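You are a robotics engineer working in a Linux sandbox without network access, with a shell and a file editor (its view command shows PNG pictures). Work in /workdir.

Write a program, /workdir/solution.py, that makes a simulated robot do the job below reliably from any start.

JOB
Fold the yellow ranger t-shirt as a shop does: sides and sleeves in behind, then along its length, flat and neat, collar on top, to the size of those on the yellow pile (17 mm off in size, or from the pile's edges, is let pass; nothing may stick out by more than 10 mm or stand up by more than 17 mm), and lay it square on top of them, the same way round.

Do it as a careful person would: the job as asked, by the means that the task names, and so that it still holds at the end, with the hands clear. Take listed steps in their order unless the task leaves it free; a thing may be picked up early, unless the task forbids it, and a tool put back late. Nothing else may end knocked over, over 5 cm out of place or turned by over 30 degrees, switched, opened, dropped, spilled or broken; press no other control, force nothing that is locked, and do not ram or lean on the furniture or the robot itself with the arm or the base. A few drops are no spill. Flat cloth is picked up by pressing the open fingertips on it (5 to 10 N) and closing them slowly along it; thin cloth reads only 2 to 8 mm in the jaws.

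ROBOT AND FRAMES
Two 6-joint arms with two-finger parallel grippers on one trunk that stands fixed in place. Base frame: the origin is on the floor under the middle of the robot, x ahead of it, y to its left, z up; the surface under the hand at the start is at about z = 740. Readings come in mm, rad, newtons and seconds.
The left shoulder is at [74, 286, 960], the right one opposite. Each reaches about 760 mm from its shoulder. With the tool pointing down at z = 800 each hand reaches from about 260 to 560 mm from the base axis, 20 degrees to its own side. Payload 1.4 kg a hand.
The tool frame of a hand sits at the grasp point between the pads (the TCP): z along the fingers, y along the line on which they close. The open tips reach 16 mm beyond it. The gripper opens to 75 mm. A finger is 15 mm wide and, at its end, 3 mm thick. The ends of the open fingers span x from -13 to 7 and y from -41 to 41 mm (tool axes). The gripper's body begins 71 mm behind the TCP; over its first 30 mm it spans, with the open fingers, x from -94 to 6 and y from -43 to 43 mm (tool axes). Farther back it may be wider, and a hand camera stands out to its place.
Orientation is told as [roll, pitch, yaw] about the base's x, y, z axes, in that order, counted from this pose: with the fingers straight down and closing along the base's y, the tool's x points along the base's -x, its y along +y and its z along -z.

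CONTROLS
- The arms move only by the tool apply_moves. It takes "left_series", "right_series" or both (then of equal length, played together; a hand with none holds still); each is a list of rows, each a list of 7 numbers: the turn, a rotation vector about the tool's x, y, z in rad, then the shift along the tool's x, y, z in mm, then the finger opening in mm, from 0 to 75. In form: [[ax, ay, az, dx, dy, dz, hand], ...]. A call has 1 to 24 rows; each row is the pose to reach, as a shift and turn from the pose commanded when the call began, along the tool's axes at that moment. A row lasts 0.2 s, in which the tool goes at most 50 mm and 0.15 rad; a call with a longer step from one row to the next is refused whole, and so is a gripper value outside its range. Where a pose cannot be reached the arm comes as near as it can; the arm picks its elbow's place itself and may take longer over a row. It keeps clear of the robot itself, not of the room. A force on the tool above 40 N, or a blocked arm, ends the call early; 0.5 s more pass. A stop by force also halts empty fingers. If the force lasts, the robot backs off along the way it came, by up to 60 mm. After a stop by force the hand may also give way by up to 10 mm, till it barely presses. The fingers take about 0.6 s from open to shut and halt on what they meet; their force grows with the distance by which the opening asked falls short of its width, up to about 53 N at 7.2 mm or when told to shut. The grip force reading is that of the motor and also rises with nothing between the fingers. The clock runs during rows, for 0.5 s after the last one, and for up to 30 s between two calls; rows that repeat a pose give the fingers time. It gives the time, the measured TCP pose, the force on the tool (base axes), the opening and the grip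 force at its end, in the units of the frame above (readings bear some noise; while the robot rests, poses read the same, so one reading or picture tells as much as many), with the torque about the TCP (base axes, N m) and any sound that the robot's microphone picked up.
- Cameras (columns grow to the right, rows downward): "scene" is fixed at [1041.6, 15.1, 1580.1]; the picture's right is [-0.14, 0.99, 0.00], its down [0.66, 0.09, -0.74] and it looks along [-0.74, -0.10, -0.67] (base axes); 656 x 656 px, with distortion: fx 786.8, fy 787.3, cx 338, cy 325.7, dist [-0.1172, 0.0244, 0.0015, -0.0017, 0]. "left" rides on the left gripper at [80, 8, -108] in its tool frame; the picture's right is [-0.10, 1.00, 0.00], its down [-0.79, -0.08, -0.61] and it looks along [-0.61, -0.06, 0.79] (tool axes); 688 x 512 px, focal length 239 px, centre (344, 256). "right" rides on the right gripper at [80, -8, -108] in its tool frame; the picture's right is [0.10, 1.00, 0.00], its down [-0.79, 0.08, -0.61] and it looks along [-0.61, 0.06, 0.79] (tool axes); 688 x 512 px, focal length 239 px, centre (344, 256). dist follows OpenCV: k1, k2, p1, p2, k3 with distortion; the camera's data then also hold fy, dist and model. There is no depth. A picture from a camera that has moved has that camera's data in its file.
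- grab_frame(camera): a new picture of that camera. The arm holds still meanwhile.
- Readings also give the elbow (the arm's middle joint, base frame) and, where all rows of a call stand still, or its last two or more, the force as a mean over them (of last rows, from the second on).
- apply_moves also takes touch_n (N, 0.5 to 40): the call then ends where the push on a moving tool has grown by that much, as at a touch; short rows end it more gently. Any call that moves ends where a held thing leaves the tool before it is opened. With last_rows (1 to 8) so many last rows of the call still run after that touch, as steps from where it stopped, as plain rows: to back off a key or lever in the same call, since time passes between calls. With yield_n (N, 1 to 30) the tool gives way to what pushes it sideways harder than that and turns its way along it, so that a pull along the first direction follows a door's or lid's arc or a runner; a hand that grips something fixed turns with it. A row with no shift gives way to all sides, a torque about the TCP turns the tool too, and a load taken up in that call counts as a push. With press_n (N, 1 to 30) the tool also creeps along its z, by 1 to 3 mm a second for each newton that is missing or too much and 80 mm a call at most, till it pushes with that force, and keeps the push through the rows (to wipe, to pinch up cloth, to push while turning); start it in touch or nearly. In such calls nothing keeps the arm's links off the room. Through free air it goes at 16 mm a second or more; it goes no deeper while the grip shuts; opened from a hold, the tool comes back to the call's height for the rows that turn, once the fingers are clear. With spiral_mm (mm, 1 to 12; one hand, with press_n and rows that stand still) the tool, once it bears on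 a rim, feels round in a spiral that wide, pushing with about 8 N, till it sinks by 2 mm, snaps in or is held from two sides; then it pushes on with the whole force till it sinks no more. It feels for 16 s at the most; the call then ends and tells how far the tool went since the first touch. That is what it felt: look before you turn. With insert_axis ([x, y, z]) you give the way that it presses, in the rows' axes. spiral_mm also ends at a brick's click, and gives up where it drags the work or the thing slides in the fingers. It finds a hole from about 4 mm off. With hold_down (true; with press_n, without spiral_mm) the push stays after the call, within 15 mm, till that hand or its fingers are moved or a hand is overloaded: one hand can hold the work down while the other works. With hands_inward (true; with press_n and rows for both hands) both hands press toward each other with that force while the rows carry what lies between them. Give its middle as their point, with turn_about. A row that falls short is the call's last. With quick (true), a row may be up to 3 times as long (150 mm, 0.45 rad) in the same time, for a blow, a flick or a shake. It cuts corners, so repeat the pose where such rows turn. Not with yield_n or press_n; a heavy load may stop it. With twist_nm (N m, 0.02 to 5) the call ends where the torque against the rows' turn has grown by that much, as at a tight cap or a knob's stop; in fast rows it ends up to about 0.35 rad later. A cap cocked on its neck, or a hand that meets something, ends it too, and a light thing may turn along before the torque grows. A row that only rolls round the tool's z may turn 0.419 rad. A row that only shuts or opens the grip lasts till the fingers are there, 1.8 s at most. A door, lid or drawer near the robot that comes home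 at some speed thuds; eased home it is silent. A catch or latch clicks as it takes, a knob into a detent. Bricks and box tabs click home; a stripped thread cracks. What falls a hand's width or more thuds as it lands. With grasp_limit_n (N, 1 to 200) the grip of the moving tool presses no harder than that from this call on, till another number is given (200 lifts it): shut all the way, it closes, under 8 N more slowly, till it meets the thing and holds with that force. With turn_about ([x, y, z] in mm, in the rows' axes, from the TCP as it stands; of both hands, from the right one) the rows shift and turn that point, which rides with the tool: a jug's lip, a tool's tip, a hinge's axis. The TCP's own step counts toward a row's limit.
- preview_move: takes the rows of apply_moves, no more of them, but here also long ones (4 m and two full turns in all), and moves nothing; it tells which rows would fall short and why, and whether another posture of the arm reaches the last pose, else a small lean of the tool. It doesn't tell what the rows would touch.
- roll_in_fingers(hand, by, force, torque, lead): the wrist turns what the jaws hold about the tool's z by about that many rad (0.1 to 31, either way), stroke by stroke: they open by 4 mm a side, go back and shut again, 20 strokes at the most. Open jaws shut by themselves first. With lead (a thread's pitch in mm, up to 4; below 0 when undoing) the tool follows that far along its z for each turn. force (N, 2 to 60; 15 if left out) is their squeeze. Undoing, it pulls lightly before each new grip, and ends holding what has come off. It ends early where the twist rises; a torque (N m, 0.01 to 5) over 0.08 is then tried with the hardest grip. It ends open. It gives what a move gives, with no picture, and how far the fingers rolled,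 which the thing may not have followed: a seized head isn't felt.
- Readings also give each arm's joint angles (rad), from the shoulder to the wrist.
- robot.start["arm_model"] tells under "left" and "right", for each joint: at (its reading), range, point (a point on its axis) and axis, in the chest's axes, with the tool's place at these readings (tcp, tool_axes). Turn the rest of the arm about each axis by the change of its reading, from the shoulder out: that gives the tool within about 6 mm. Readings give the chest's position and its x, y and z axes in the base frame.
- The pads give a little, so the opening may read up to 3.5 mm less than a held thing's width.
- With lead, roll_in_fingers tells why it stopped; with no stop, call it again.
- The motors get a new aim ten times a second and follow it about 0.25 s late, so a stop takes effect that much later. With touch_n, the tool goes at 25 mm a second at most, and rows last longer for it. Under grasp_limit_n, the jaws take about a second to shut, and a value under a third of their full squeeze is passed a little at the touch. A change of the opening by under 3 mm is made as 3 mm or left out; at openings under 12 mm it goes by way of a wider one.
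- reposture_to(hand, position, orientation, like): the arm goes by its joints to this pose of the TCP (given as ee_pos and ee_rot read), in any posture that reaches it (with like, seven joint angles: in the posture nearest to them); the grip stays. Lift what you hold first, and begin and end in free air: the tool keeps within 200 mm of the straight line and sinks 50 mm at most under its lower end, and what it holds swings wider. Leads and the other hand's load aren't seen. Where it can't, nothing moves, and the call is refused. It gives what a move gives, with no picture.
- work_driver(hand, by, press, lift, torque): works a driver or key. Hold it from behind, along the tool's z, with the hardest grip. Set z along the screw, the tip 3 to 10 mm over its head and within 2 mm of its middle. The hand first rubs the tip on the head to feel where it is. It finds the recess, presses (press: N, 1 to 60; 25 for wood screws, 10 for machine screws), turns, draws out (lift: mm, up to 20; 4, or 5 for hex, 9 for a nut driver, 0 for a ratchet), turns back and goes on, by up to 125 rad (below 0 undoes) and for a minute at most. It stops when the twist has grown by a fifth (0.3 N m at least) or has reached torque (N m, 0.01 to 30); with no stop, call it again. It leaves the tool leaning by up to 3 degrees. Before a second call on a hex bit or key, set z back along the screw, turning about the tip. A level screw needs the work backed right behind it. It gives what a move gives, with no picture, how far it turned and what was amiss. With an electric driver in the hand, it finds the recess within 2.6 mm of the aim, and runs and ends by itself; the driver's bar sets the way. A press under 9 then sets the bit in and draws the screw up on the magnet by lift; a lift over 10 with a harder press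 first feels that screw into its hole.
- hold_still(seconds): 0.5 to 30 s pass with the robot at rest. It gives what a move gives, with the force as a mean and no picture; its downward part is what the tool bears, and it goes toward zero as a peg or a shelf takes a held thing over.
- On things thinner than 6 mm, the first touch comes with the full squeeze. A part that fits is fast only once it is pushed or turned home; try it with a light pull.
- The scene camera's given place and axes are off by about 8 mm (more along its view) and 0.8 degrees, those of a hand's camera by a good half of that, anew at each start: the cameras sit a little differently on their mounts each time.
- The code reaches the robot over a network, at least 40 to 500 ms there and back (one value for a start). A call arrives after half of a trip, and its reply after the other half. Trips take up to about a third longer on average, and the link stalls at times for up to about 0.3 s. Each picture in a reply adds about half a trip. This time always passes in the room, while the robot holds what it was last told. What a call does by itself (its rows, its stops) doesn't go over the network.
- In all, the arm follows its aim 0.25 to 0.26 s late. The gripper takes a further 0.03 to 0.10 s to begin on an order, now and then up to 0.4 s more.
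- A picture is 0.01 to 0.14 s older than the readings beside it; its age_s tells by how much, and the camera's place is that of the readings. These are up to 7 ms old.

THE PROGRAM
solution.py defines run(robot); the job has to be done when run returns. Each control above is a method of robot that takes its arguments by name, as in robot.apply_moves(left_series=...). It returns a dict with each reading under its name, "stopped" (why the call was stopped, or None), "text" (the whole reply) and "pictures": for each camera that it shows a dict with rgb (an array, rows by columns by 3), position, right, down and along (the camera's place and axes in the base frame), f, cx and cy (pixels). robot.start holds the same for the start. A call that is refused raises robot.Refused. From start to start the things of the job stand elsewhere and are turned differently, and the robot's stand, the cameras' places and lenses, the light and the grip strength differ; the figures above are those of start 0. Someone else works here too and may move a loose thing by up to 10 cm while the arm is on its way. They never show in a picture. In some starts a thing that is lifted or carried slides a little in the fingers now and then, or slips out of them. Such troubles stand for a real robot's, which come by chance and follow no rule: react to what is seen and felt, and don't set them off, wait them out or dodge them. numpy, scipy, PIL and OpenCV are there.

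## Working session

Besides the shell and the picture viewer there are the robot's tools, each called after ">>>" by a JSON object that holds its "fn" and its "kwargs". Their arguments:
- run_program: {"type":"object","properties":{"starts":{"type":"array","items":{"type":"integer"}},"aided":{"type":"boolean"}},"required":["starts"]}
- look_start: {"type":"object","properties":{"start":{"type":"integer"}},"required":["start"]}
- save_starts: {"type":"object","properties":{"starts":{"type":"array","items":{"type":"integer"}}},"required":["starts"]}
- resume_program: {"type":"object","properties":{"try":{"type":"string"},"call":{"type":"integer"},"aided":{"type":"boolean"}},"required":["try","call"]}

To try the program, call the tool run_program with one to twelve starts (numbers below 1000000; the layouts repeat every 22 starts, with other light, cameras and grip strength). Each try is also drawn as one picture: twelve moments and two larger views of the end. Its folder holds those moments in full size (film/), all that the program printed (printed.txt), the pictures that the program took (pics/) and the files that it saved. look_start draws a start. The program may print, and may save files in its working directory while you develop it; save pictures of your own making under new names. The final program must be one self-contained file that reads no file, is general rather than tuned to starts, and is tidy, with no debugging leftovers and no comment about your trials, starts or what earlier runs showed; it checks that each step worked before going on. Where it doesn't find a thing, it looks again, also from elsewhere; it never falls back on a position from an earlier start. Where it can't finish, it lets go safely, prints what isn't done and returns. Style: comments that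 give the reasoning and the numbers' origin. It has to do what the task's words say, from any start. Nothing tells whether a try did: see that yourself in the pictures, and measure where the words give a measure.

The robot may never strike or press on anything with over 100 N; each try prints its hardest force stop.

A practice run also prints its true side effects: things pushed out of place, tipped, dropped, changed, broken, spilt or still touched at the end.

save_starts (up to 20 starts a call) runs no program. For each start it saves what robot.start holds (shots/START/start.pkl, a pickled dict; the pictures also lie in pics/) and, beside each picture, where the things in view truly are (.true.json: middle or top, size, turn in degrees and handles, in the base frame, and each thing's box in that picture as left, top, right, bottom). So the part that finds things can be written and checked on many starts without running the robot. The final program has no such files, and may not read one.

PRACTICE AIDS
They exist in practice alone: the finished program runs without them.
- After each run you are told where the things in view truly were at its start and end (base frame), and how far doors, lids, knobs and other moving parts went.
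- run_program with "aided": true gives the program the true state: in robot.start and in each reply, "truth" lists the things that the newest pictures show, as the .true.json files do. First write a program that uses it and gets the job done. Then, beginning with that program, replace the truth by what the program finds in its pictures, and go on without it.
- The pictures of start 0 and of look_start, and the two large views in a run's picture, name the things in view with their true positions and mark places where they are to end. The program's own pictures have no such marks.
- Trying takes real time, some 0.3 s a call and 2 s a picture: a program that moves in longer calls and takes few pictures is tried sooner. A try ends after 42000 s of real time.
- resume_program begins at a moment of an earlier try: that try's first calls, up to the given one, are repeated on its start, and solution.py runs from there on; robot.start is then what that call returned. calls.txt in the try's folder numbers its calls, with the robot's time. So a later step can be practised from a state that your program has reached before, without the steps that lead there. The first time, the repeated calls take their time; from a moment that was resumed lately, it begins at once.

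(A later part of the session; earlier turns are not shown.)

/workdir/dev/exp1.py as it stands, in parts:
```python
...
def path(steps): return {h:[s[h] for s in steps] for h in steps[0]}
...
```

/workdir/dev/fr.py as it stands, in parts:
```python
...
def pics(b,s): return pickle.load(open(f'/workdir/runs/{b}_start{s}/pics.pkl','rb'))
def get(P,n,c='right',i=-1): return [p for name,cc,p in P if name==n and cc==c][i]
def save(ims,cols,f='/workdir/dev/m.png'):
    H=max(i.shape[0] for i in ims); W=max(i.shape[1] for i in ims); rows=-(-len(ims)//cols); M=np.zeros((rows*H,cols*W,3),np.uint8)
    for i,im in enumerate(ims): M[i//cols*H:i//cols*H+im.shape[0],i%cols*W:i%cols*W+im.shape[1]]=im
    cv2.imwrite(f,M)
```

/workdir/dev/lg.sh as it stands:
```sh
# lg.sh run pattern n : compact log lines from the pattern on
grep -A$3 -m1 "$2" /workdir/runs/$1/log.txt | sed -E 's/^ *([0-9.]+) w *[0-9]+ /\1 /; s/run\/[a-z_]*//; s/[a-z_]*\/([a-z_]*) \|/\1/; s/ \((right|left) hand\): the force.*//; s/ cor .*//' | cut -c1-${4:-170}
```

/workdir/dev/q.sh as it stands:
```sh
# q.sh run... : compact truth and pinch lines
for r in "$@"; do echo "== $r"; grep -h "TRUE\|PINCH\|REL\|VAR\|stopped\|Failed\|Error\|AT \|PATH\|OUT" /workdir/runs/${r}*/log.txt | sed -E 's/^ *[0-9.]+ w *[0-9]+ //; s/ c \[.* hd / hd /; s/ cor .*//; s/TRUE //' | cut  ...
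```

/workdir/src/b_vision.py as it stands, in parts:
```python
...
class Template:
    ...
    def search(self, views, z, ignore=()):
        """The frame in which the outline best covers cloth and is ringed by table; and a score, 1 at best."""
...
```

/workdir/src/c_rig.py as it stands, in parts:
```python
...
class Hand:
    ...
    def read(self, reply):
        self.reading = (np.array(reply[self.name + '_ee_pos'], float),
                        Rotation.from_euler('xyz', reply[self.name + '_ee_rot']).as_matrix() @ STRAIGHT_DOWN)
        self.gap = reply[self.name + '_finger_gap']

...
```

View /workdir/dev/m.png

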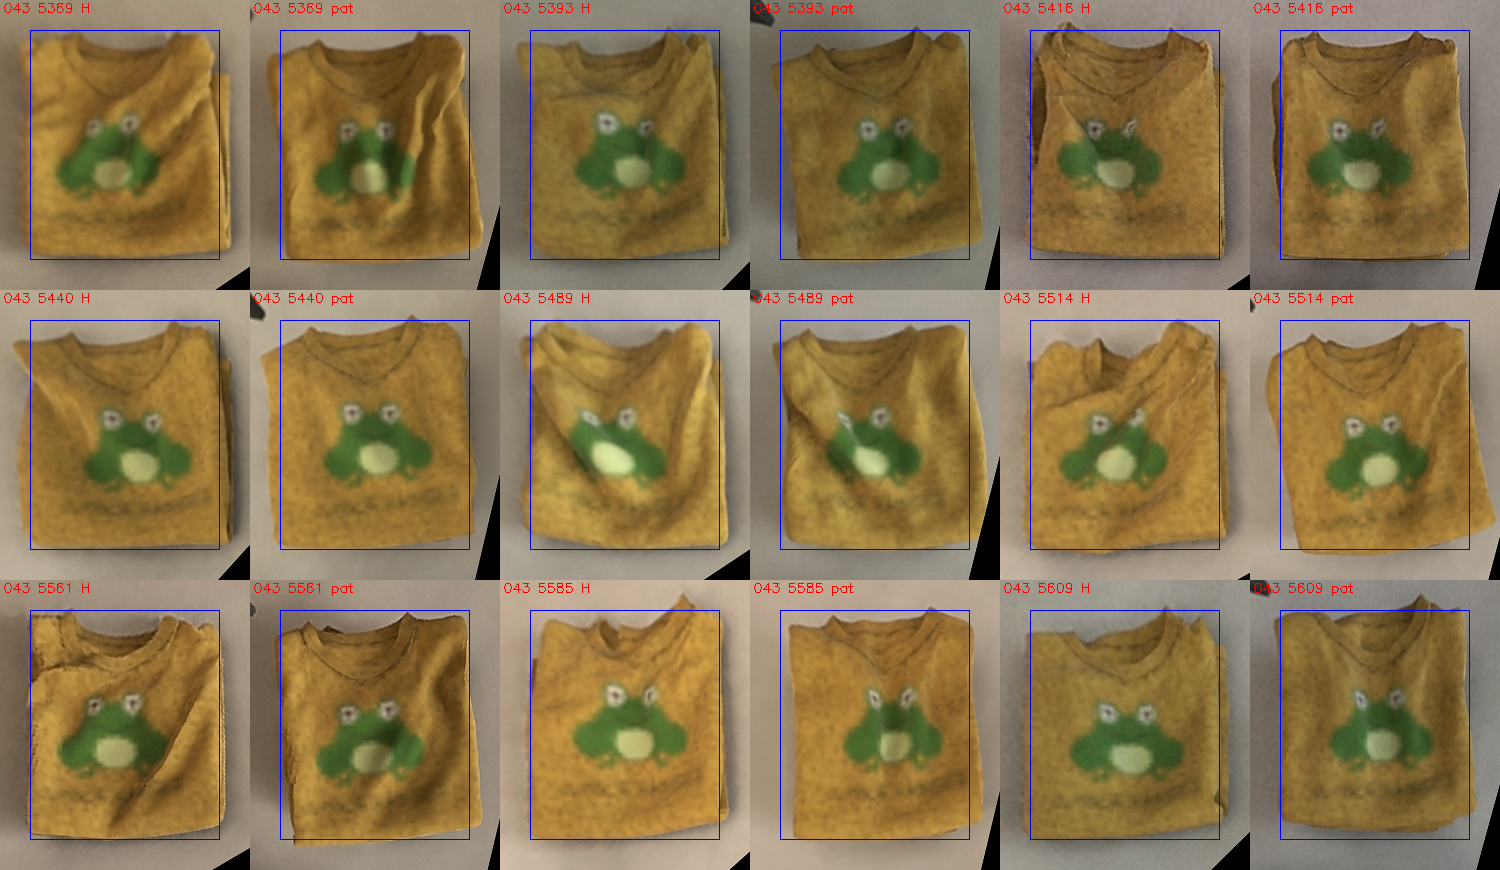

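```bash
cd /workdir && bash dev/lg.sh 043_start5346 "STATE fold_in_half" 44 150; echo; bash dev/lg.sh 043_start5465 "STATE fold_in_half" 26 150; echo;  bash dev/lg.sh 043_start5537 "STATE fold_second" 24 150
```

```text
110.0 STATE fold_in_half
111.5 jump l 302,428,1003 e 2,-2,-7 F 1,0,-2 g 13.0  
112.9 jump r 353,15,1049 e -3,1,12 F -1,1,3 g 13.3  
114.4 cloth_seen r 354,16,1041 e -1,2,4 F -1,0,1 g 74.8  
114.4 strip (691,61 185.2) 431 x 181 [(92, -93), (91, -90), (90, -92)]
114.4 TRUE R top 772.0 c [448,37,747] own [[669,75,747],[666,12,757],[338,70,759],[326,-30,746]] neck [253,20,742] hd 5.8 sides [418,180,415,163]
116.6 jump r 277,-71,800 e 1,0,-3 F 4,3,0 g 74.8  
118.1 jump l 263,119,801 e 3,1,-2 F 4,-1,0 g 13.0  
118.1 edge left -0.06156187497223303
118.1 edge right -4.204174823255723
120.1 pinch l 276,97,760 e 3,-3,3 F 1,1,2 g 42.0 | r 293,-48,759 e 3,2,2 F 4,0,0 g 41.9  
121.0 pinch l 272,99,748 e 2,-3,2 F 1,1,3 g 42.0 | r 291,-51,749 e 4,1,2 F 0,1,3 g 41.9  
122.4 pinch l 273,100,745 e 3,-1,-2 F -2,1,11 g 42.0 | r 292,-51,743 e 4,0,-3 F -2,-1,9 g 41.9  
124.7 pinch l 254,97,742 e -37,-7,-5 F -10,6,14 g 0.0 | r 273,-55,741 e -35,-5,-6 F -9,-7,14 g 0.0  
125.8 pinch l 288,88,779 e -7,-1,-4 F 2,1,-4 g 0.0 | r 309,-38,778 e -2,-3,-5 F 1,-1,-3 g 0.0  
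125.8 PINCH left op 42 gap 0.0
125.8 PINCH right op 42 gap 0.0
127.3  | l 287,88,779 e -8,-1,-4 F 0,1,-3 g 40.0 | r 309,-37,778 e -2,-2,-4 F 2,0,-2 g 40.0  
128.9  | l 257,116,803 e -2,-2,0 F -3,0,0 g 40.0 | r 275,-72,804 e -2,0,1 F -2,0,1 g 40.0  
128.9 edge left 2.779068305981427
128.9 edge right -5.037770690765865
131.1 pinch l 271,94,761 e -1,-6,4 F 0,2,1 g 46.0 | r 296,-48,762 e 3,2,5 F 3,1,1 g 46.0  
132.0 pinch l 271,97,749 e -1,-7,3 F 0,-1,4 g 46.0 | r 293,-50,750 e 2,1,4 F 1,0,3 g 46.0  
133.3 pinch l 272,99,746 e 0,-5,0 F -4,2,12 g 46.0 | r 293,-52,745 e 3,0,0 F -1,-1,9 g 46.0  
135.9 pinch l 283,95,750 e -12,-10,4 F -2,0,3 g 3.0 | r 274,-54,742 e -40,-6,-4 F -10,-9,12 g 0.0  
137.0 pinch l 291,87,785 e -9,-5,3 F 1,1,-4 g 3.0 | r 308,-34,789 e -9,0,7 F 0,0,-6 g 0.0  
137.0 PINCH left op 46 gap 3.0
137.0 PINCH right op 46 gap 0.0
138.3  | r 308,-34,789 e -9,-5,-4 F 0,0,-2 g 40.0  
140.1  | r 269,-74,802 e -8,-3,-1 F -5,-2,-1 g 40.0  
140.1 edge right 4.688213083690421
141.5 pinch r 284,-49,758 e -3,1,1 F 0,-1,3 g 52.0  
142.3 pinch r 283,-52,748 e -5,-1,0 F 0,0,2 g 52.0  
143.7 pinch r 283,-53,742 e -5,-2,-5 F -2,-1,6 g 52.0  
146.4 pinch r 268,-58,740 e -47,-9,-8 F -10,-7,13 g 0.0  
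147.5 pinch r 306,-40,771 e -8,-5,-12 F -1,-2,-4 g 0.0  
147.5 PINCH right op 52 gap 0.0
148.8  | r 306,-40,771 e -8,-2,-4 F 0,-2,-3 g 40.0  
150.1  | r 272,-69,804 e -5,2,1 F 5,3,-3 g 40.0  
150.1 edge right None
151.6 pinch r 291,-50,763 e -1,0,6 F 0,-1,4 g 56.0  
152.5 pinch r 292,-50,750 e -2,0,5 F 0,0,2 g 56.0  
153.8 pinch r 292,-51,744 e -2,-2,-1 F 0,-2,9 g 56.0  
156.8 pinch r 269,-56,741 e -53,-9,-4 F -8,-9,14 g 0.0  
157.8 pinch r 314,-32,788 e -9,0,7 F 0,-1,-4 g 0.0  

104.3 STATE fold_in_half
105.9 jump l 301,432,1009 e 1,2,-1 F 5,0,2 g 12.8  
107.4 jump r 348,1,1026 e 2,1,-7 F 2,4,1 g 13.4  
108.8 cloth_seen r 347,1,1026 e 1,1,-7 F 0,0,-2 g 74.9  
108.8 strip (672,43 -180.7) 426 x 185 [(92, -90), (94, -93), (92, -91)]
108.8 TRUE R top 766.0 c [443,43,747] own [[662,69,754],[667,13,749],[329,109,746],[346,1,760]] neck [246,39,742] hd -1.5 sides [415,175,410,176]
111.0 jump r 247,-47,800 e 1,0,-3 F 4,4,0 g 74.9  
112.5 jump l 250,145,803 e 2,1,0 F 6,0,-2 g 12.8  
112.5 edge left -13.585535507032777
112.5 edge right -11.228302825780895
114.2 pinch l 275,123,763 e 2,0,6 F 0,2,4 g 41.9 | r 270,-26,761 e 1,2,4 F 0,-1,3 g 41.9  
115.0 pinch l 274,123,750 e 3,-1,5 F 2,2,4 g 41.9 | r 269,-27,750 e 1,1,3 F 0,-1,2 g 41.9  
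116.4 pinch l 274,124,744 e 3,1,-1 F -1,-1,9 g 41.9 | r 269,-28,747 e 2,1,0 F -2,-2,12 g 41.9  
118.7 pinch l 251,122,742 e -40,-1,-3 F 0,1,1 g 0.0 | r 289,-20,747 e 1,9,1 F 1,1,0 g 4.2 stopped in row 8
119.8 pinch l 251,123,742 e 0,0,0 F -1,1,2 g 0.0 | r 289,-20,747 e 0,0,0 F 1,0,0 g 4.2  
120.7 pinch l 250,124,747 e -1,1,-3 F 0,0,-4 g 0.0 | r 288,-21,752 e -1,-1,-3 F 2,1,-3 g 4.2  
120.7 PINCH left op 42 gap 0.0
120.7 PINCH right op 42 gap 4.2
122.2  | l 251,125,747 e 0,2,-3 F 1,0,-4 g 40.0  
123.4  | l 246,147,799 e -2,3,-4 F -3,1,-1 g 40.0  
123.4 edge left -3.0025843936612606
125.0 pinch l 270,123,761 e 6,0,4 F 0,1,3 g 46.1  
125.9 pinch l 265,124,749 e 6,0,3 F 0,1,4 g 46.1  
127.1 pinch l 265,125,746 e 6,1,0 F -5,5,18 g 46.1  
127.1 PATH slack l -0.04 3 [276. 123. 746.] [-91.  26. -33.]
129.6 pinch l 280,122,750 e -2,-1,4 F -2,0,4 g 0.0  
130.7 pinch l 288,110,786 e 1,1,4 F 3,0,-5 g 0.0  

73.2 STATE fold_second_side
75.1 jump l 305,430,1008 e 5,0,-2 F 7,1,4 g 27.9  
76.8 jump r 349,-47,1040 e 5,-1,-5 F 6,3,4 g 27.9  
78.6 cloth_seen r 346,-47,1039 e 3,-1,-5 F 3,2,2 g 74.5  
78.6 TRUE S top 779.0 c [469,26,746] own [[484,-207,742],[310,-113,770],[287,180,741],[457,138,746]] neck [540,201,742] hd -4.7 sides [245,400,327,296
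78.6 after S (464,-208 78.5) seen 0.3438215102974828 first [85. 85.] tip [339. 256.]
80.9 jump r 317,-144,799 e -1,-1,-4 F 4,4,0 g 74.5  
82.6 jump l 299,159,807 e 3,-3,4 F 0,1,2 g 27.9  
82.6 edge right None
84.4 pinch r 319,-141,757 e 1,2,2 F 0,0,3 g 39.5  
85.5 pinch r 318,-143,746 e 1,1,1 F 0,1,2 g 39.5  
87.0 pinch r 319,-143,738 e 1,2,-6 F -1,0,5 g 39.5  
89.1 pinch r 324,-145,738 e -13,3,-7 F -7,0,9 g 0.0  
90.4 pinch r 329,-150,756 e -8,-1,-25 F 2,2,-3 g 0.0  
90.4 PINCH right op 40 gap 0.0
92.0 pinch_up r 330,-149,757 e -7,-1,-3 F 0,1,-1 g 40.1  
93.3 pinch r 320,-141,763 e 2,2,8 F 1,0,2 g 42.9  
94.4 pinch r 318,-144,750 e 1,1,8 F -1,0,3 g 42.9  
95.9 pinch r 318,-144,740 e 2,1,-2 F -2,0,3 g 42.9  
98.0 pinch r 327,-148,738 e -11,1,-4 F -6,0,6 g 0.0  
99.3 pinch r 328,-150,759 e -9,-1,-19 F 1,1,-3 g 0.0  
99.3 PINCH right op 43 gap 0.0
100.9 pinch_up r 330,-150,759 e -8,-2,-4 F 1,1,-2 g 40.1  
102.7 pinch r 321,-141,763 e 2,2,8 F 0,-1,2 g 46.0  
103.8 pinch r 316,-144,749 e 0,1,7 F 0,0,3 g 46.0  
```

```bash
cd /workdir && python3 - <<'E'
import sys; sys.path.insert(0,'dev')
from fr import *
ims=[]
for s,sel in ((5346,'fold_in_half'),(5465,'fold_in_half'),(5537,'fold_second_side')):
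    P=pics('043',s); print([(n,c) for n,c,p in P][-12:])
    L=[p for n,c,p in P if n==sel]
    first=get(P,'R' if s!=5537 else 'S')
    for p in [first]+L[:2]+L[-1:]: ims.append(cv2.resize(p['rgb'][20:340,130:560,::-1],None,fx=0.9,fy=0.9))
    while len(ims)%4: ims.append(ims[-1]*0)
save(ims,4)
E
```

```text
[('find_pile', 'right'), ('S', 'right'), ('fold_second_side', 'right'), ('fold_second_side', 'left'), ('B', 'right'), ('R', 'right'), ('fold_in_half', 'left'), ('fold_in_half', 'right'), ('fold_in_half', 'left'), ('fold_in_half', 'right'), ('fold_in_half', 'right'), ('fold_in_half', 'right')]
[('find_shirt', 'left'), ('find_pile', 'right'), ('S', 'right'), ('fold_second_side', 'left'), ('fold_second_side', 'right'), ('B', 'right'), ('R', 'right'), ('fold_in_half', 'left'), ('fold_in_half', 'right'), ('fold_in_half', 'left'), ('fold_in_half', 'left'), ('fold_in_half', 'left')]
[('find_shirt', 'left'), ('find_shirt', 'right'), ('find_shirt', 'right'), ('find_shirt', 'right'), ('find_shirt', 'right'), ('find_shirt', 'left'), ('find_shirt', 'left'), ('find_shirt', 'left'), ('find_pile', 'right'), ('S', 'right'), ('fold_second_side', 'right')]
```

View /workdir/dev/m.png

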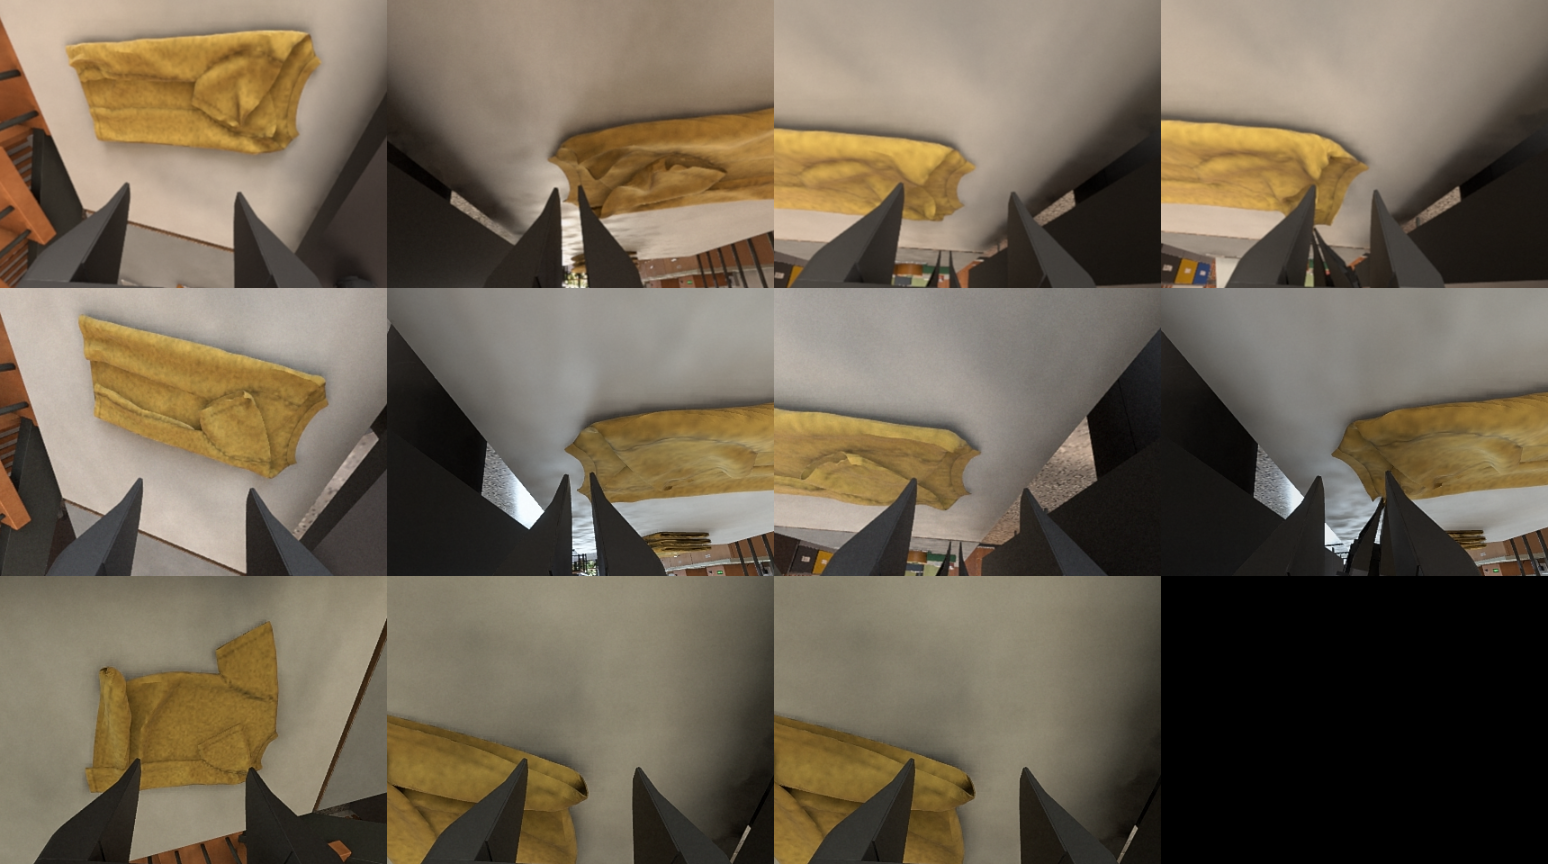

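```bash
cd /workdir && cat > dev/hp.py <<'E'
import re,glob,sys
for b in sys.argv[1:]:
  out=[]
  for d in sorted(glob.glob(f'/workdir/runs/{b}_start*')):
    T=open(d+'/log.txt').read()
    if 'STATE fold_in_half' not in T or 'RESUMED' in T: continue
    T=T.split('STATE fold_in_half')[1].split('STATE')[0]; sd=re.search(r' side (-?1)',open(d+'/log.txt').read()).group(1)
    rows={'l':[],'r':[]}; s=''
    for line in T.split('\n'):
        if '/pinch |' in line:
            for m in re.finditer(r'([lr]) (\S+) e (\S+) F (\S+) g (\S+)',line): rows[m[1]].append([list(map(int,m[i].split(','))) for i in(2,3,4)]+[float(m[5])])
        m=re.search(r'PINCH (.)\w+ op \d+ gap (\S+)',line)
        if m:
            r=rows[m[1]]; s+=' %s%s(%d,z%d)'%(m[1],m[2],r[3][1][0],r[2][0][2]-740); rows[m[1]]=[]
    out.append(('+' if sd=='1' else '-')+s)
  print(b,' |'.join(out))
E
python3 dev/hp.py 034 035 036 037 038 039 040 041 042 043
```

```text
034 
035 
036 
037 + l2.6(10,z6) r0.0(-21,z1) r3.6(-11,z3) |+ l4.4(4,z4) r4.0(6,z4) |+ l2.9(5,z3) r3.6(7,z5) |+ l3.5(8,z4) r4.1(11,z6) |- l2.2(3,z3) r3.8(5,z6) |+ l4.2(2,z4) r4.0(7,z4) |- l3.6(5,z4) r4.2(7,z5) |+ l3.1(4,z4) r4.0(8,z5) |+ l3.9(8,z4) r3.1(5,z5) |- l2.5(2,z2) r4.0(6,z6) |+ l4.2(6,z5) r3.4(4,z3) |- l3.6(6,z4) r4.3(4,z5)
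038 
039 
040 
041 + l3.5(7,z5) r3.9(4,z4) |- l1.7(6,z3) r3.9(5,z5) |- l3.5(6,z5) r3.8(7,z4) |- l3.6(8,z4) r4.2(4,z4) |+ l4.1(4,z5) r3.1(9,z5) |+ l0.0(7,z4) r3.5(6,z5) l1.7(7,z4) |- l3.4(7,z3) r4.2(6,z5) |+ l0.0(0,z3) r3.8(7,z4) l3.8(7,z4) |+ l3.6(7,z6) r4.4(8,z5) |+ l0.0(3,z5) r2.6(7,z2) l2.6(9,z5) |+ l3.4(8,z6) r3.4(6,z3) |- l3.4(6,z5) r3.6(10,z6)
042 + l3.8(4,z3) r1.6(-19,z3) |+ l2.8(4,z3) r1.9(4,z6) |- l3.6(3,z3) r4.0(6,z6) |+ l0.0(3,z2) r3.7(7,z3) l1.5(4,z3) |+ l3.5(7,z5) r4.2(9,z6) |- l2.0(5,z4) r3.1(4,z5) |- l3.5(7,z2) r3.5(5,z5) |+ l3.6(6,z3) r3.0(5,z4) |+ l3.2(5,z3) r4.0(5,z5) |- l2.2(-22,z0) r3.7(9,z6) |+ l3.7(6,z4) r3.9(7,z1)
043 + l0.0(-37,z5) r0.0(-35,z3) l3.0(-12,z6) r0.0(-40,z5) r0.0(-47,z2) r0.0(-53,z4) |+ l4.4(-31,z6) r0.0(-37,z5) r0.0(-11,z7) r3.7(4,z4) |- l3.1(-1,z6) r3.5(8,z6) |+ l3.2(-4,z5) r2.1(-27,z6) |- l1.8(7,z5) r2.7(-6,z6) |- l0.0(-40,z4) r4.2(1,z7) l0.0(-2,z6) l0.0(-45,z4) l0.0(-47,z5) |+ l4.0(0,z6) r3.1(0,z6) |+ l2.4(-6,z5) r3.4(2,z7) |+ l2.2(-7,z5) r3.1(6,z6) |- l3.7(0,z2) r4.2(-5,z7) |- l3.6(-1,z6) r2.9(-1,z4)
```

```bash
cd /workdir && ls runs/043_start5537/film; bash dev/lg.sh 043_start5537 "side 1" 32 170 | tail -14; python3 - <<'E'
import cv2,glob,numpy as np
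F=sorted(glob.glob('/workdir/runs/043_start5537/film/*')); ims=[cv2.imread(f) for f in F[2:8]]; print(ims[0].shape)
h,w=ims[0].shape[:2]
ims=[cv2.resize(i,(520,int(520*h/w))) for i in ims]
cv2.imwrite('/workdir/dev/m.png',np.vstack([np.hstack(ims[:3]),np.hstack(ims[3:6])]))
E
```

```text
00_0s.png
01_12s.png
02_18s.png
03_31s.png
04_47s.png
05_59s.png
06_72s.png
07_77s.png
08_89s.png
09_101s.png
10_108s.png
11_120s.png
71.5 release l 603,148,743 e -5,-4,-5 F -11,2,4 g 27.9 | r 556,-153,748 e 1,1,2 F -13,-5,1 g 27.9  
73.2 release l 604,149,803 e -10,-1,-26 F 3,-1,-2 g 27.9 | r 561,-155,817 e 1,-1,-9 F 11,4,0 g 27.9  
73.2 STATE fold_second_side
75.1 jump l 305,430,1008 e 5,0,-2 F 7,1,4 g 27.9  
76.8 jump r 349,-47,1040 e 5,-1,-5 F 6,3,4 g 27.9  
78.6 cloth_seen r 346,-47,1039 e 3,-1,-5 F 3,2,2 g 74.5  
78.6 TRUE S top 779.0 c [469,26,746] own [[484,-207,742],[310,-113,770],[287,180,741],[457,138,746]] neck [540,201,742] hd -4.7 sides [245,400,327,296]
78.6 after S (464,-208 78.5) seen 0.3438215102974828 first [85. 85.] tip [339. 256.]
80.9 jump r 317,-144,799 e -1,-1,-4 F 4,4,0 g 74.5  
82.6 jump l 299,159,807 e 3,-3,4 F 0,1,2 g 27.9  
82.6 edge right None
84.4 pinch r 319,-141,757 e 1,2,2 F 0,0,3 g 39.5  
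85.5 pinch r 318,-143,746 e 1,1,1 F 0,1,2 g 39.5  
87.0 pinch r 319,-143,738 e 1,2,-6 F -1,0,5 g 39.5  
(400, 640, 3)
```

View /workdir/dev/m.png

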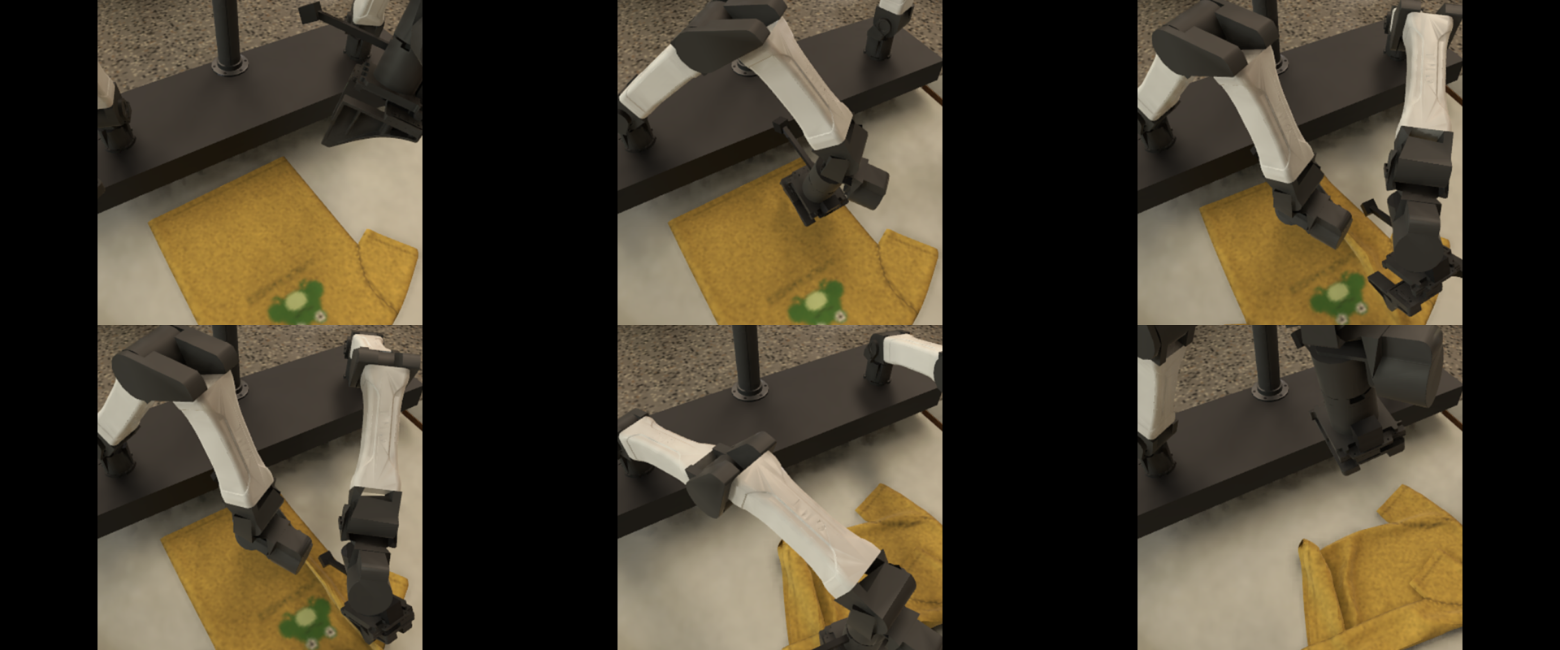

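```bash
cd /workdir && for s in 5369 5585; do grep -h "pile search\|pile (\|PUSH\|PILE\|DOCK\|stopped" runs/043_start$s/log.txt | sed -E 's/^ *([0-9.]+) w *[0-9]+ /\1 /' | cut -c1-170; echo; done; grep -h "AT \|PILE end" runs/043*/log.txt | sed -E 's/^ *([0-9.]+) w *[0-9]+ //'; python3 - <<'E'
import sys; sys.path.insert(0,'dev')
from fr import *
ims=[]
for s in (5369,5585):
    P=pics('043',s); L=[p for n,c,p in P if n=='find_pile']
    for p in L[-4:]: ims.append(cv2.resize(p['rgb'][0:340,130:560,::-1],None,fx=0.9,fy=0.9))
save(ims,4)
E
```

```text
23.7 pile search (368,-484 -150.0) 0.7915167212486267 [ 339.12793734 -498.62402089]
23.7 pile (268,-543 29.3) 211 x 189 [83.  4.]
74.0 TRUE S top 762.0 c [464,21,745] own [[490,-213,748],[297,-180,742],[279,170,741],[454,133,746]] neck [533,203,742] hd -2.4 sides [264,404,320,349] cor [[556,-217],[5
102.2 TRUE B top 776.0 c [487,9,747] own [[482,-223,748],[400,-195,756],[554,95,757],[450,125,751]] neck [523,203,742] hd -10.2 sides [197,417,142,422] cor [[546,-228],[5
119.0 TRUE R top 776.0 c [457,29,747] own [[684,75,748],[678,-6,756],[358,75,757],[352,-33,751]] neck [256,19,742] hd 2.7 sides [424,196,417,149] cor [[264,-53],[688,-56]
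156.7 TRUE halfH top 896.0 c [417,18,783] own [[527,55,748],[520,-30,756],[448,47,811],[427,-23,832]] neck [417,21,891] hd 2.3 sides [192,200,196,189] cor [[336,-83],[528
159.7 TRUE laid top 791.0 c [441,18,753] own [[527,55,748],[520,-25,752],[477,43,745],[483,-17,757]] neck [505,22,785] hd 3.1 sides [177,198,185,189] cor [[352,-85],[529,
167.5 PILE home (365,-487 28.0) (6, -4, 2) (-2, 1, 1)
167.5 TRUE H top 777.0 c [442,18,752] own [[527,55,748],[520,-26,752],[477,43,745],[484,-18,759]] neck [554,23,742] hd 4.4 sides [200,174,206,188] cor [[351,-84],[550,-59
169.5 pile search (360,-492 -150.0) 0.7722917199134827 [ 338.31322208 -500.14890886]
169.5 pile (266,-544 28.9) 212 x 187 [84.  4.]
169.5 DOCK (359,-493 28.9) (352,-353 -3.1)
169.5 PUSH (359,-493 28.9) (352,-353 -3.1) a -50 way [90.  0.] to 1.0 lean [ 0. -0.]
180.9 pile search (360,-348 -6.0) 0.7617338299751282 [ 327.19631094 -343.68642951]
180.9 pile (242,-347 -0.9) 213 x 179 [85.  5.]
180.9 PILE pushed (357,-350 -2.0) (7, 1, 1) (-4, 3, 0)
194.0 TRUE chkr top 830.0 c [442,16,760] own [[529,54,752],[513,-27,788],[480,40,746],[485,-19,773]] neck [548,12,781] hd 3.2 sides [180,170,208,188] cor [[354,-86],[532,
208.1 TRUE chkl top 838.0 c [447,16,764] own [[530,62,799],[522,-25,764],[484,41,763],[499,-13,757]] neck [546,20,806] hd 9.8 sides [205,156,168,188] cor [[361,-85],[560,
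217.0 TRUE hang top 1032.0 c [271,-340,938] own [[334,-288,992],[317,-387,988],[299,-316,948],[303,-369,972]] neck [339,-335,1015] hd 2.7 sides [118,188,103,184] cor [[21
221.5 TRUE down top 863.0 c [343,-347,817] own [[434,-299,828],[417,-389,819],[375,-323,815],[392,-375,818]] neck [450,-342,844] hd 4.8 sides [184,180,174,189] cor [[254,
230.1 TRUE one top 843.0 c [345,-343,815] own [[432,-297,806],[420,-384,814],[375,-320,814],[395,-373,816]] neck [455,-336,804] hd 5.9 sides [199,183,199,189] cor [[255,-
245.5 TRUE pat top 839.0 c [344,-343,814] own [[432,-296,808],[421,-385,813],[375,-319,813],[395,-373,815]] neck [455,-335,804] hd 5.9 sides [200,185,201,188] cor [[253,-
245.5 PUSH (349,-349 -0.9) (359,-493 28.9) a -15 way [90.  0.] to 0.625 lean [0. 0.]
255.8 pile search (352,-436 -156.0) 0.7933803200721741 [ 328.64489796 -433.24897959]
255.8 pile (311,-351 -69.9) 198 x 215 [ 83. -12.]
257.6 pile search (352,-436 -156.0) 0.8120439052581787 [ 329.87280108 -431.81867388]
257.6 pile (313,-350 -70.0) 197 x 216 [ 83. -12.]
261.2 pile search (352,-436 -156.0) 0.7958404421806335 [ 329.4682861  -431.91093117]
261.2 pile (313,-348 -70.4) 195 x 219 [ 84. -12.]
265.0 pile search (352,-436 -156.0) 0.79286128282547 [ 329.51092896 -430.83333333]
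265.0 pile (308,-349 -67.4) 198 x 219 [ 84. -11.]

22.7 pile search (496,-492 -30.0) 0.7918046116828918 [ 477.06830601 -479.05464481]
22.7 pile (398,-435 -31.2) 221 x 177 [91.  3.]
72.7 TRUE S top 764.0 c [463,-5,745] own [[297,195,742],[485,224,749],[452,-116,748],[279,-153,741]] neck [528,-187,742] hd 3.4 sides [327,401,264,346] cor [[279,-153],[6
100.0 TRUE B top 765.0 c [485,5,747] own [[413,216,751],[474,232,750],[446,-113,746],[548,-80,759]] neck [523,-186,742] hd 10.1 sides [163,412,184,416] cor [[440,-199],[6
117.6 TRUE R top 764.0 c [445,41,746] own [[667,63,751],[670,1,751],[337,106,746],[340,-2,758]] neck [246,48,742] hd -3.2 sides [417,182,420,165] cor [[665,-64],[676,118]
127.3 fold_in_half/pinch | l 276,114,746 e 0,-10,-1 F 1,0,1 g 3.8 | r 279,-22,747 e -5,8,1 F 0,-1,-2 g 4.2 stopped in row 7 (left hand): the force on the tool passed its 
133.5 TRUE halfH top 888.0 c [397,50,779] own [[503,78,750],[509,16,751],[406,93,825],[429,123,762]] neck [399,42,880] hd -1.8 sides [195,185,199,186] cor [[311,-41],[506
136.5 TRUE laid top 782.0 c [434,48,753] own [[510,79,747],[515,17,747],[479,89,765],[450,122,749]] neck [505,39,773] hd -2.7 sides [169,205,181,185] cor [[506,-62],[519,
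144.0 PILE home (503,-487 -33.0) (5, -5, 2) (0, -5, 1)
144.0 TRUE H top 780.0 c [435,47,752] own [[510,78,748],[515,18,747],[477,89,766],[451,122,751]] neck [543,27,743] hd -4.5 sides [208,170,211,187] cor [[544,-56],[547,114
145.9 pile search (496,-492 -30.0) 0.7720323801040649 [ 476.70879121 -479.78021978]
145.9 pile (398,-436 -31.3) 219 x 177 [90.  3.]
145.9 DOCK (492,-493 -31.3) (498,-253 8.7)
145.9 PUSH (492,-493 -31.3) (498,-253 8.7) a 28 way [90.  0.] to 1.0 lean [ 0. -0.]
160.7 pile search (512,-252 -174.0) 0.7230675220489502 [ 482.48467967 -251.64902507]
160.7 pile (396,-270 9.6) 217 x 177 [89.  4.]
160.7 PILE pushed (518,-243 9.0) (5, 1, 1) (-8, -3, 0)
173.5 TRUE chkr top 826.0 c [434,47,762] own [[511,78,750],[514,14,778],[479,86,766],[451,121,751]] neck [541,19,770] hd -5.6 sides [182,177,211,187] cor [[518,-59],[547,
187.7 TRUE chkl top 829.0 c [440,48,764] own [[521,76,788],[525,12,754],[482,78,789],[455,106,784]] neck [550,33,789] hd -5.2 sides [183,183,178,187] cor [[523,-59],[530,
195.8 TRUE hang top 1018.0 c [427,-258,942] own [[476,-202,982],[497,-271,975],[441,-221,974],[406,-197,965]] neck [513,-244,996] hd 15.6 sides [125,190,132,185] cor [[39
200.2 TRUE down top 854.0 c [504,-249,818] own [[576,-199,822],[594,-256,811],[540,-210,827],[507,-184,817]] neck [617,-230,824] hd 12.5 sides [189,184,183,187] cor [[434
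208.2 TRUE one top 841.0 c [505,-248,815] own [[577,-199,811],[595,-254,809],[538,-207,828],[505,-179,820]] neck [620,-229,804] hd 11.4 sides [196,183,204,188] cor [[433,
223.2 TRUE pat top 836.0 c [505,-248,815] own [[577,-199,811],[595,-254,809],[538,-206,828],[505,-179,818]] neck [620,-228,804] hd 11.8 sides [200,185,206,188] cor [[432,
223.2 PUSH (503,-252 9.6) (492,-493 -31.3) a -3 way [90.  0.] to 1.0 lean [0. 0.]
235.3 pile search (480,-484 -30.0) 0.8065307140350342 [ 477.78186969 -489.45892351]
235.3 pile (436,-567 61.9) 187 x 230 [88. -0.]
236.9 pile search (488,-484 -30.0) 0.8062662482261658 [ 482.05034965 -491.34545455]
236.9 pile (449,-573 67.5) 189 x 232 [88.  1.]
240.4 pile search (488,-484 -30.0) 0.8830110430717468 [ 480.55027933 -491.81284916]
240.4 pile (448,-572 65.0) 185 x 225 [87.  5.]
243.8 pile search (488,-484 -30.0) 0.8396356701850891 [ 481.83911234 -491.55062413]
243.8 pile (446,-571 64.8) 187 x 232 [88.  1.]

AT [-2. -4.] [-2. -0.] 18 13
AT [-3. -6.] [-2. -1.] 22 12
PILE end (447,-305 15.0) (6, -3, 3) (-6, -3, 2)
AT [-2. -4.] [-2.  1.] 17 14
PILE end (303,-419 -5.0) (6, 0, 2) (-4, 2, 1)
AT [-3. -5.] [-2. -1.] 19 13
PILE end (382,-440 -25.0) (7, -3, 2) (-1, -9, -2)
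AT [-1. -6.] [-1. -1.] 24 12
PILE end (378,-356 -12.0) (7, -4, 2) (-5, 4, 1)
AT [-2. -5.] [-3. -1.] 18 12
PILE end (406,-277 5.0) (6, -4, 2) (-7, -5, 2)
AT [-4. -4.] [-3.  0.] 19 14
PILE end (424,-472 10.0) (6, -1, 1) (-6, -5, 1)
AT [ 1. -4.] [-1. -1.] 15 15
AT [-2. -6.] [-1.  0.] 27 13
PILE end (366,-339 -10.0) (7, -4, 3) (-3, 10, 5)
```

View /workdir/dev/m.png

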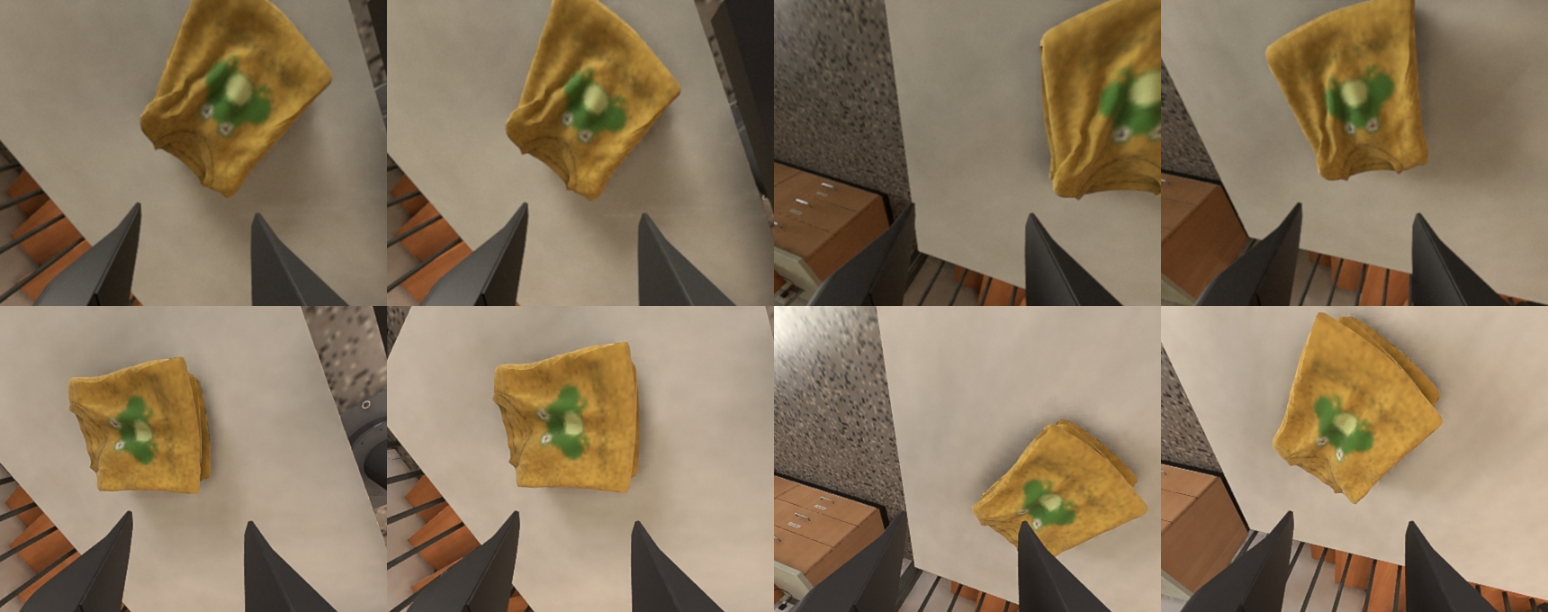

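```bash
cd /workdir && python3 - <<'E'
import cv2,glob,numpy as np
ims=[]
for s in (5489,5440,5561):
    im=cv2.imread(f'/workdir/runs/043_start{s}/film.png'); print(im.shape); ims.append(im)
print(glob.glob('/workdir/runs/043_start5489/*'),sorted(glob.glob('/workdir/runs/043_start5489/film/*')))
h=ims[0].shape[0]
cv2.imwrite('/workdir/dev/m.png',np.vstack([i[int(h*0.6):] for i in ims[:2]]))
E
python3 - <<'E'
import sys; sys.path.insert(0,'/workdir/dev')
from fr import *
P=pics('043',5489); print(get(P,'pat')['truth'])
E
```

```text
(1000, 1280, 3)
(1000, 1280, 3)
(1000, 1280, 3)
['/workdir/runs/043_start5489/log.txt', '/workdir/runs/043_start5489/state_square_up.pkl', '/workdir/runs/043_start5489/film', '/workdir/runs/043_start5489/state_bring_pile_near.pkl', '/workdir/runs/043_start5489/calls.txt', '/workdir/runs/043_start5489/state_put_pile_back.pkl', '/workdir/runs/043_start5489/solution.py', '/workdir/runs/043_start5489/state_turn_over.pkl', '/workdir/runs/043_start5489/state_fold_in_half.pkl', '/workdir/runs/043_start5489/pics.pkl', '/workdir/runs/043_start5489/state_lay_on_pile.pkl', '/workdir/runs/043_start5489/printed.txt', '/workdir/runs/043_start5489/reply.txt', '/workdir/runs/043_start5489/pics', '/workdir/runs/043_start5489/state_fold_second_side.pkl', '/workdir/runs/043_start5489/state_swing_round.pkl', '/workdir/runs/043_start5489/film.png'] ['/workdir/runs/043_start5489/film/00_0s.png', '/workdir/runs/043_start5489/film/01_16s.png', '/workdir/runs/043_start5489/film/02_38s.png', '/workdir/runs/043_start5489/film/03_62s.png', '/workdir/runs/043_start5489/film/04_78s.png', '/workdir/runs/043_start5489/film/05_96s.png', '/workdir/runs/043_start5489/film/06_115s.png', '/workdir/runs/043_start5489/film/07_137s.png', '/workdir/runs/043_start5489/film/08_156s.png',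 '/workdir/runs/043_start5489/film/09_186s.png', '/workdir/runs/043_start5489/film/10_201s.png', '/workdir/runs/043_start5489/film/11_236s.png']
[{'name': 'yellow ranger t-shirt', 'centre': [372.0, -302.0, 814.0], 'corners': [[281.0, -409.0, 808.0], [479.0, -381.0, 823.0], [468.0, -196.0, 821.0], [273.0, -214.0, 816.0]], 'top_z': 841.0, 'own_corners': [[462.0, -254.0, 807.0], [453.0, -337.0, 813.0], [395.0, -291.0, 807.0], [413.0, -337.0, 824.0]], 'lies_open': 0.29, 'neck': [481.0, -284.0, 804.0]}, {'name': 'folded yellow t-shirt', 'centre': [381.0, -299.0, 792.0], 'size': [189.0, 229.0, 21.0], 'yaw': -90.0, 'tilt': 0, 'foot_top_z': [782.0, 802.0]}, {'name': 'folded yellow t-shirt', 'centre': [390.0, -305.0, 771.0], 'size': [189.0, 229.0, 21.0], 'yaw': -91.0, 'tilt': 0, 'foot_top_z': [758.0, 783.0]}, {'name': 'folded yellow t-shirt', 'centre': [384.0, -306.0, 750.0], 'size': [189.0, 229.0, 21.0], 'yaw': -94.0, 'tilt': 0, 'foot_top_z': [738.0, 762.0]}]
```

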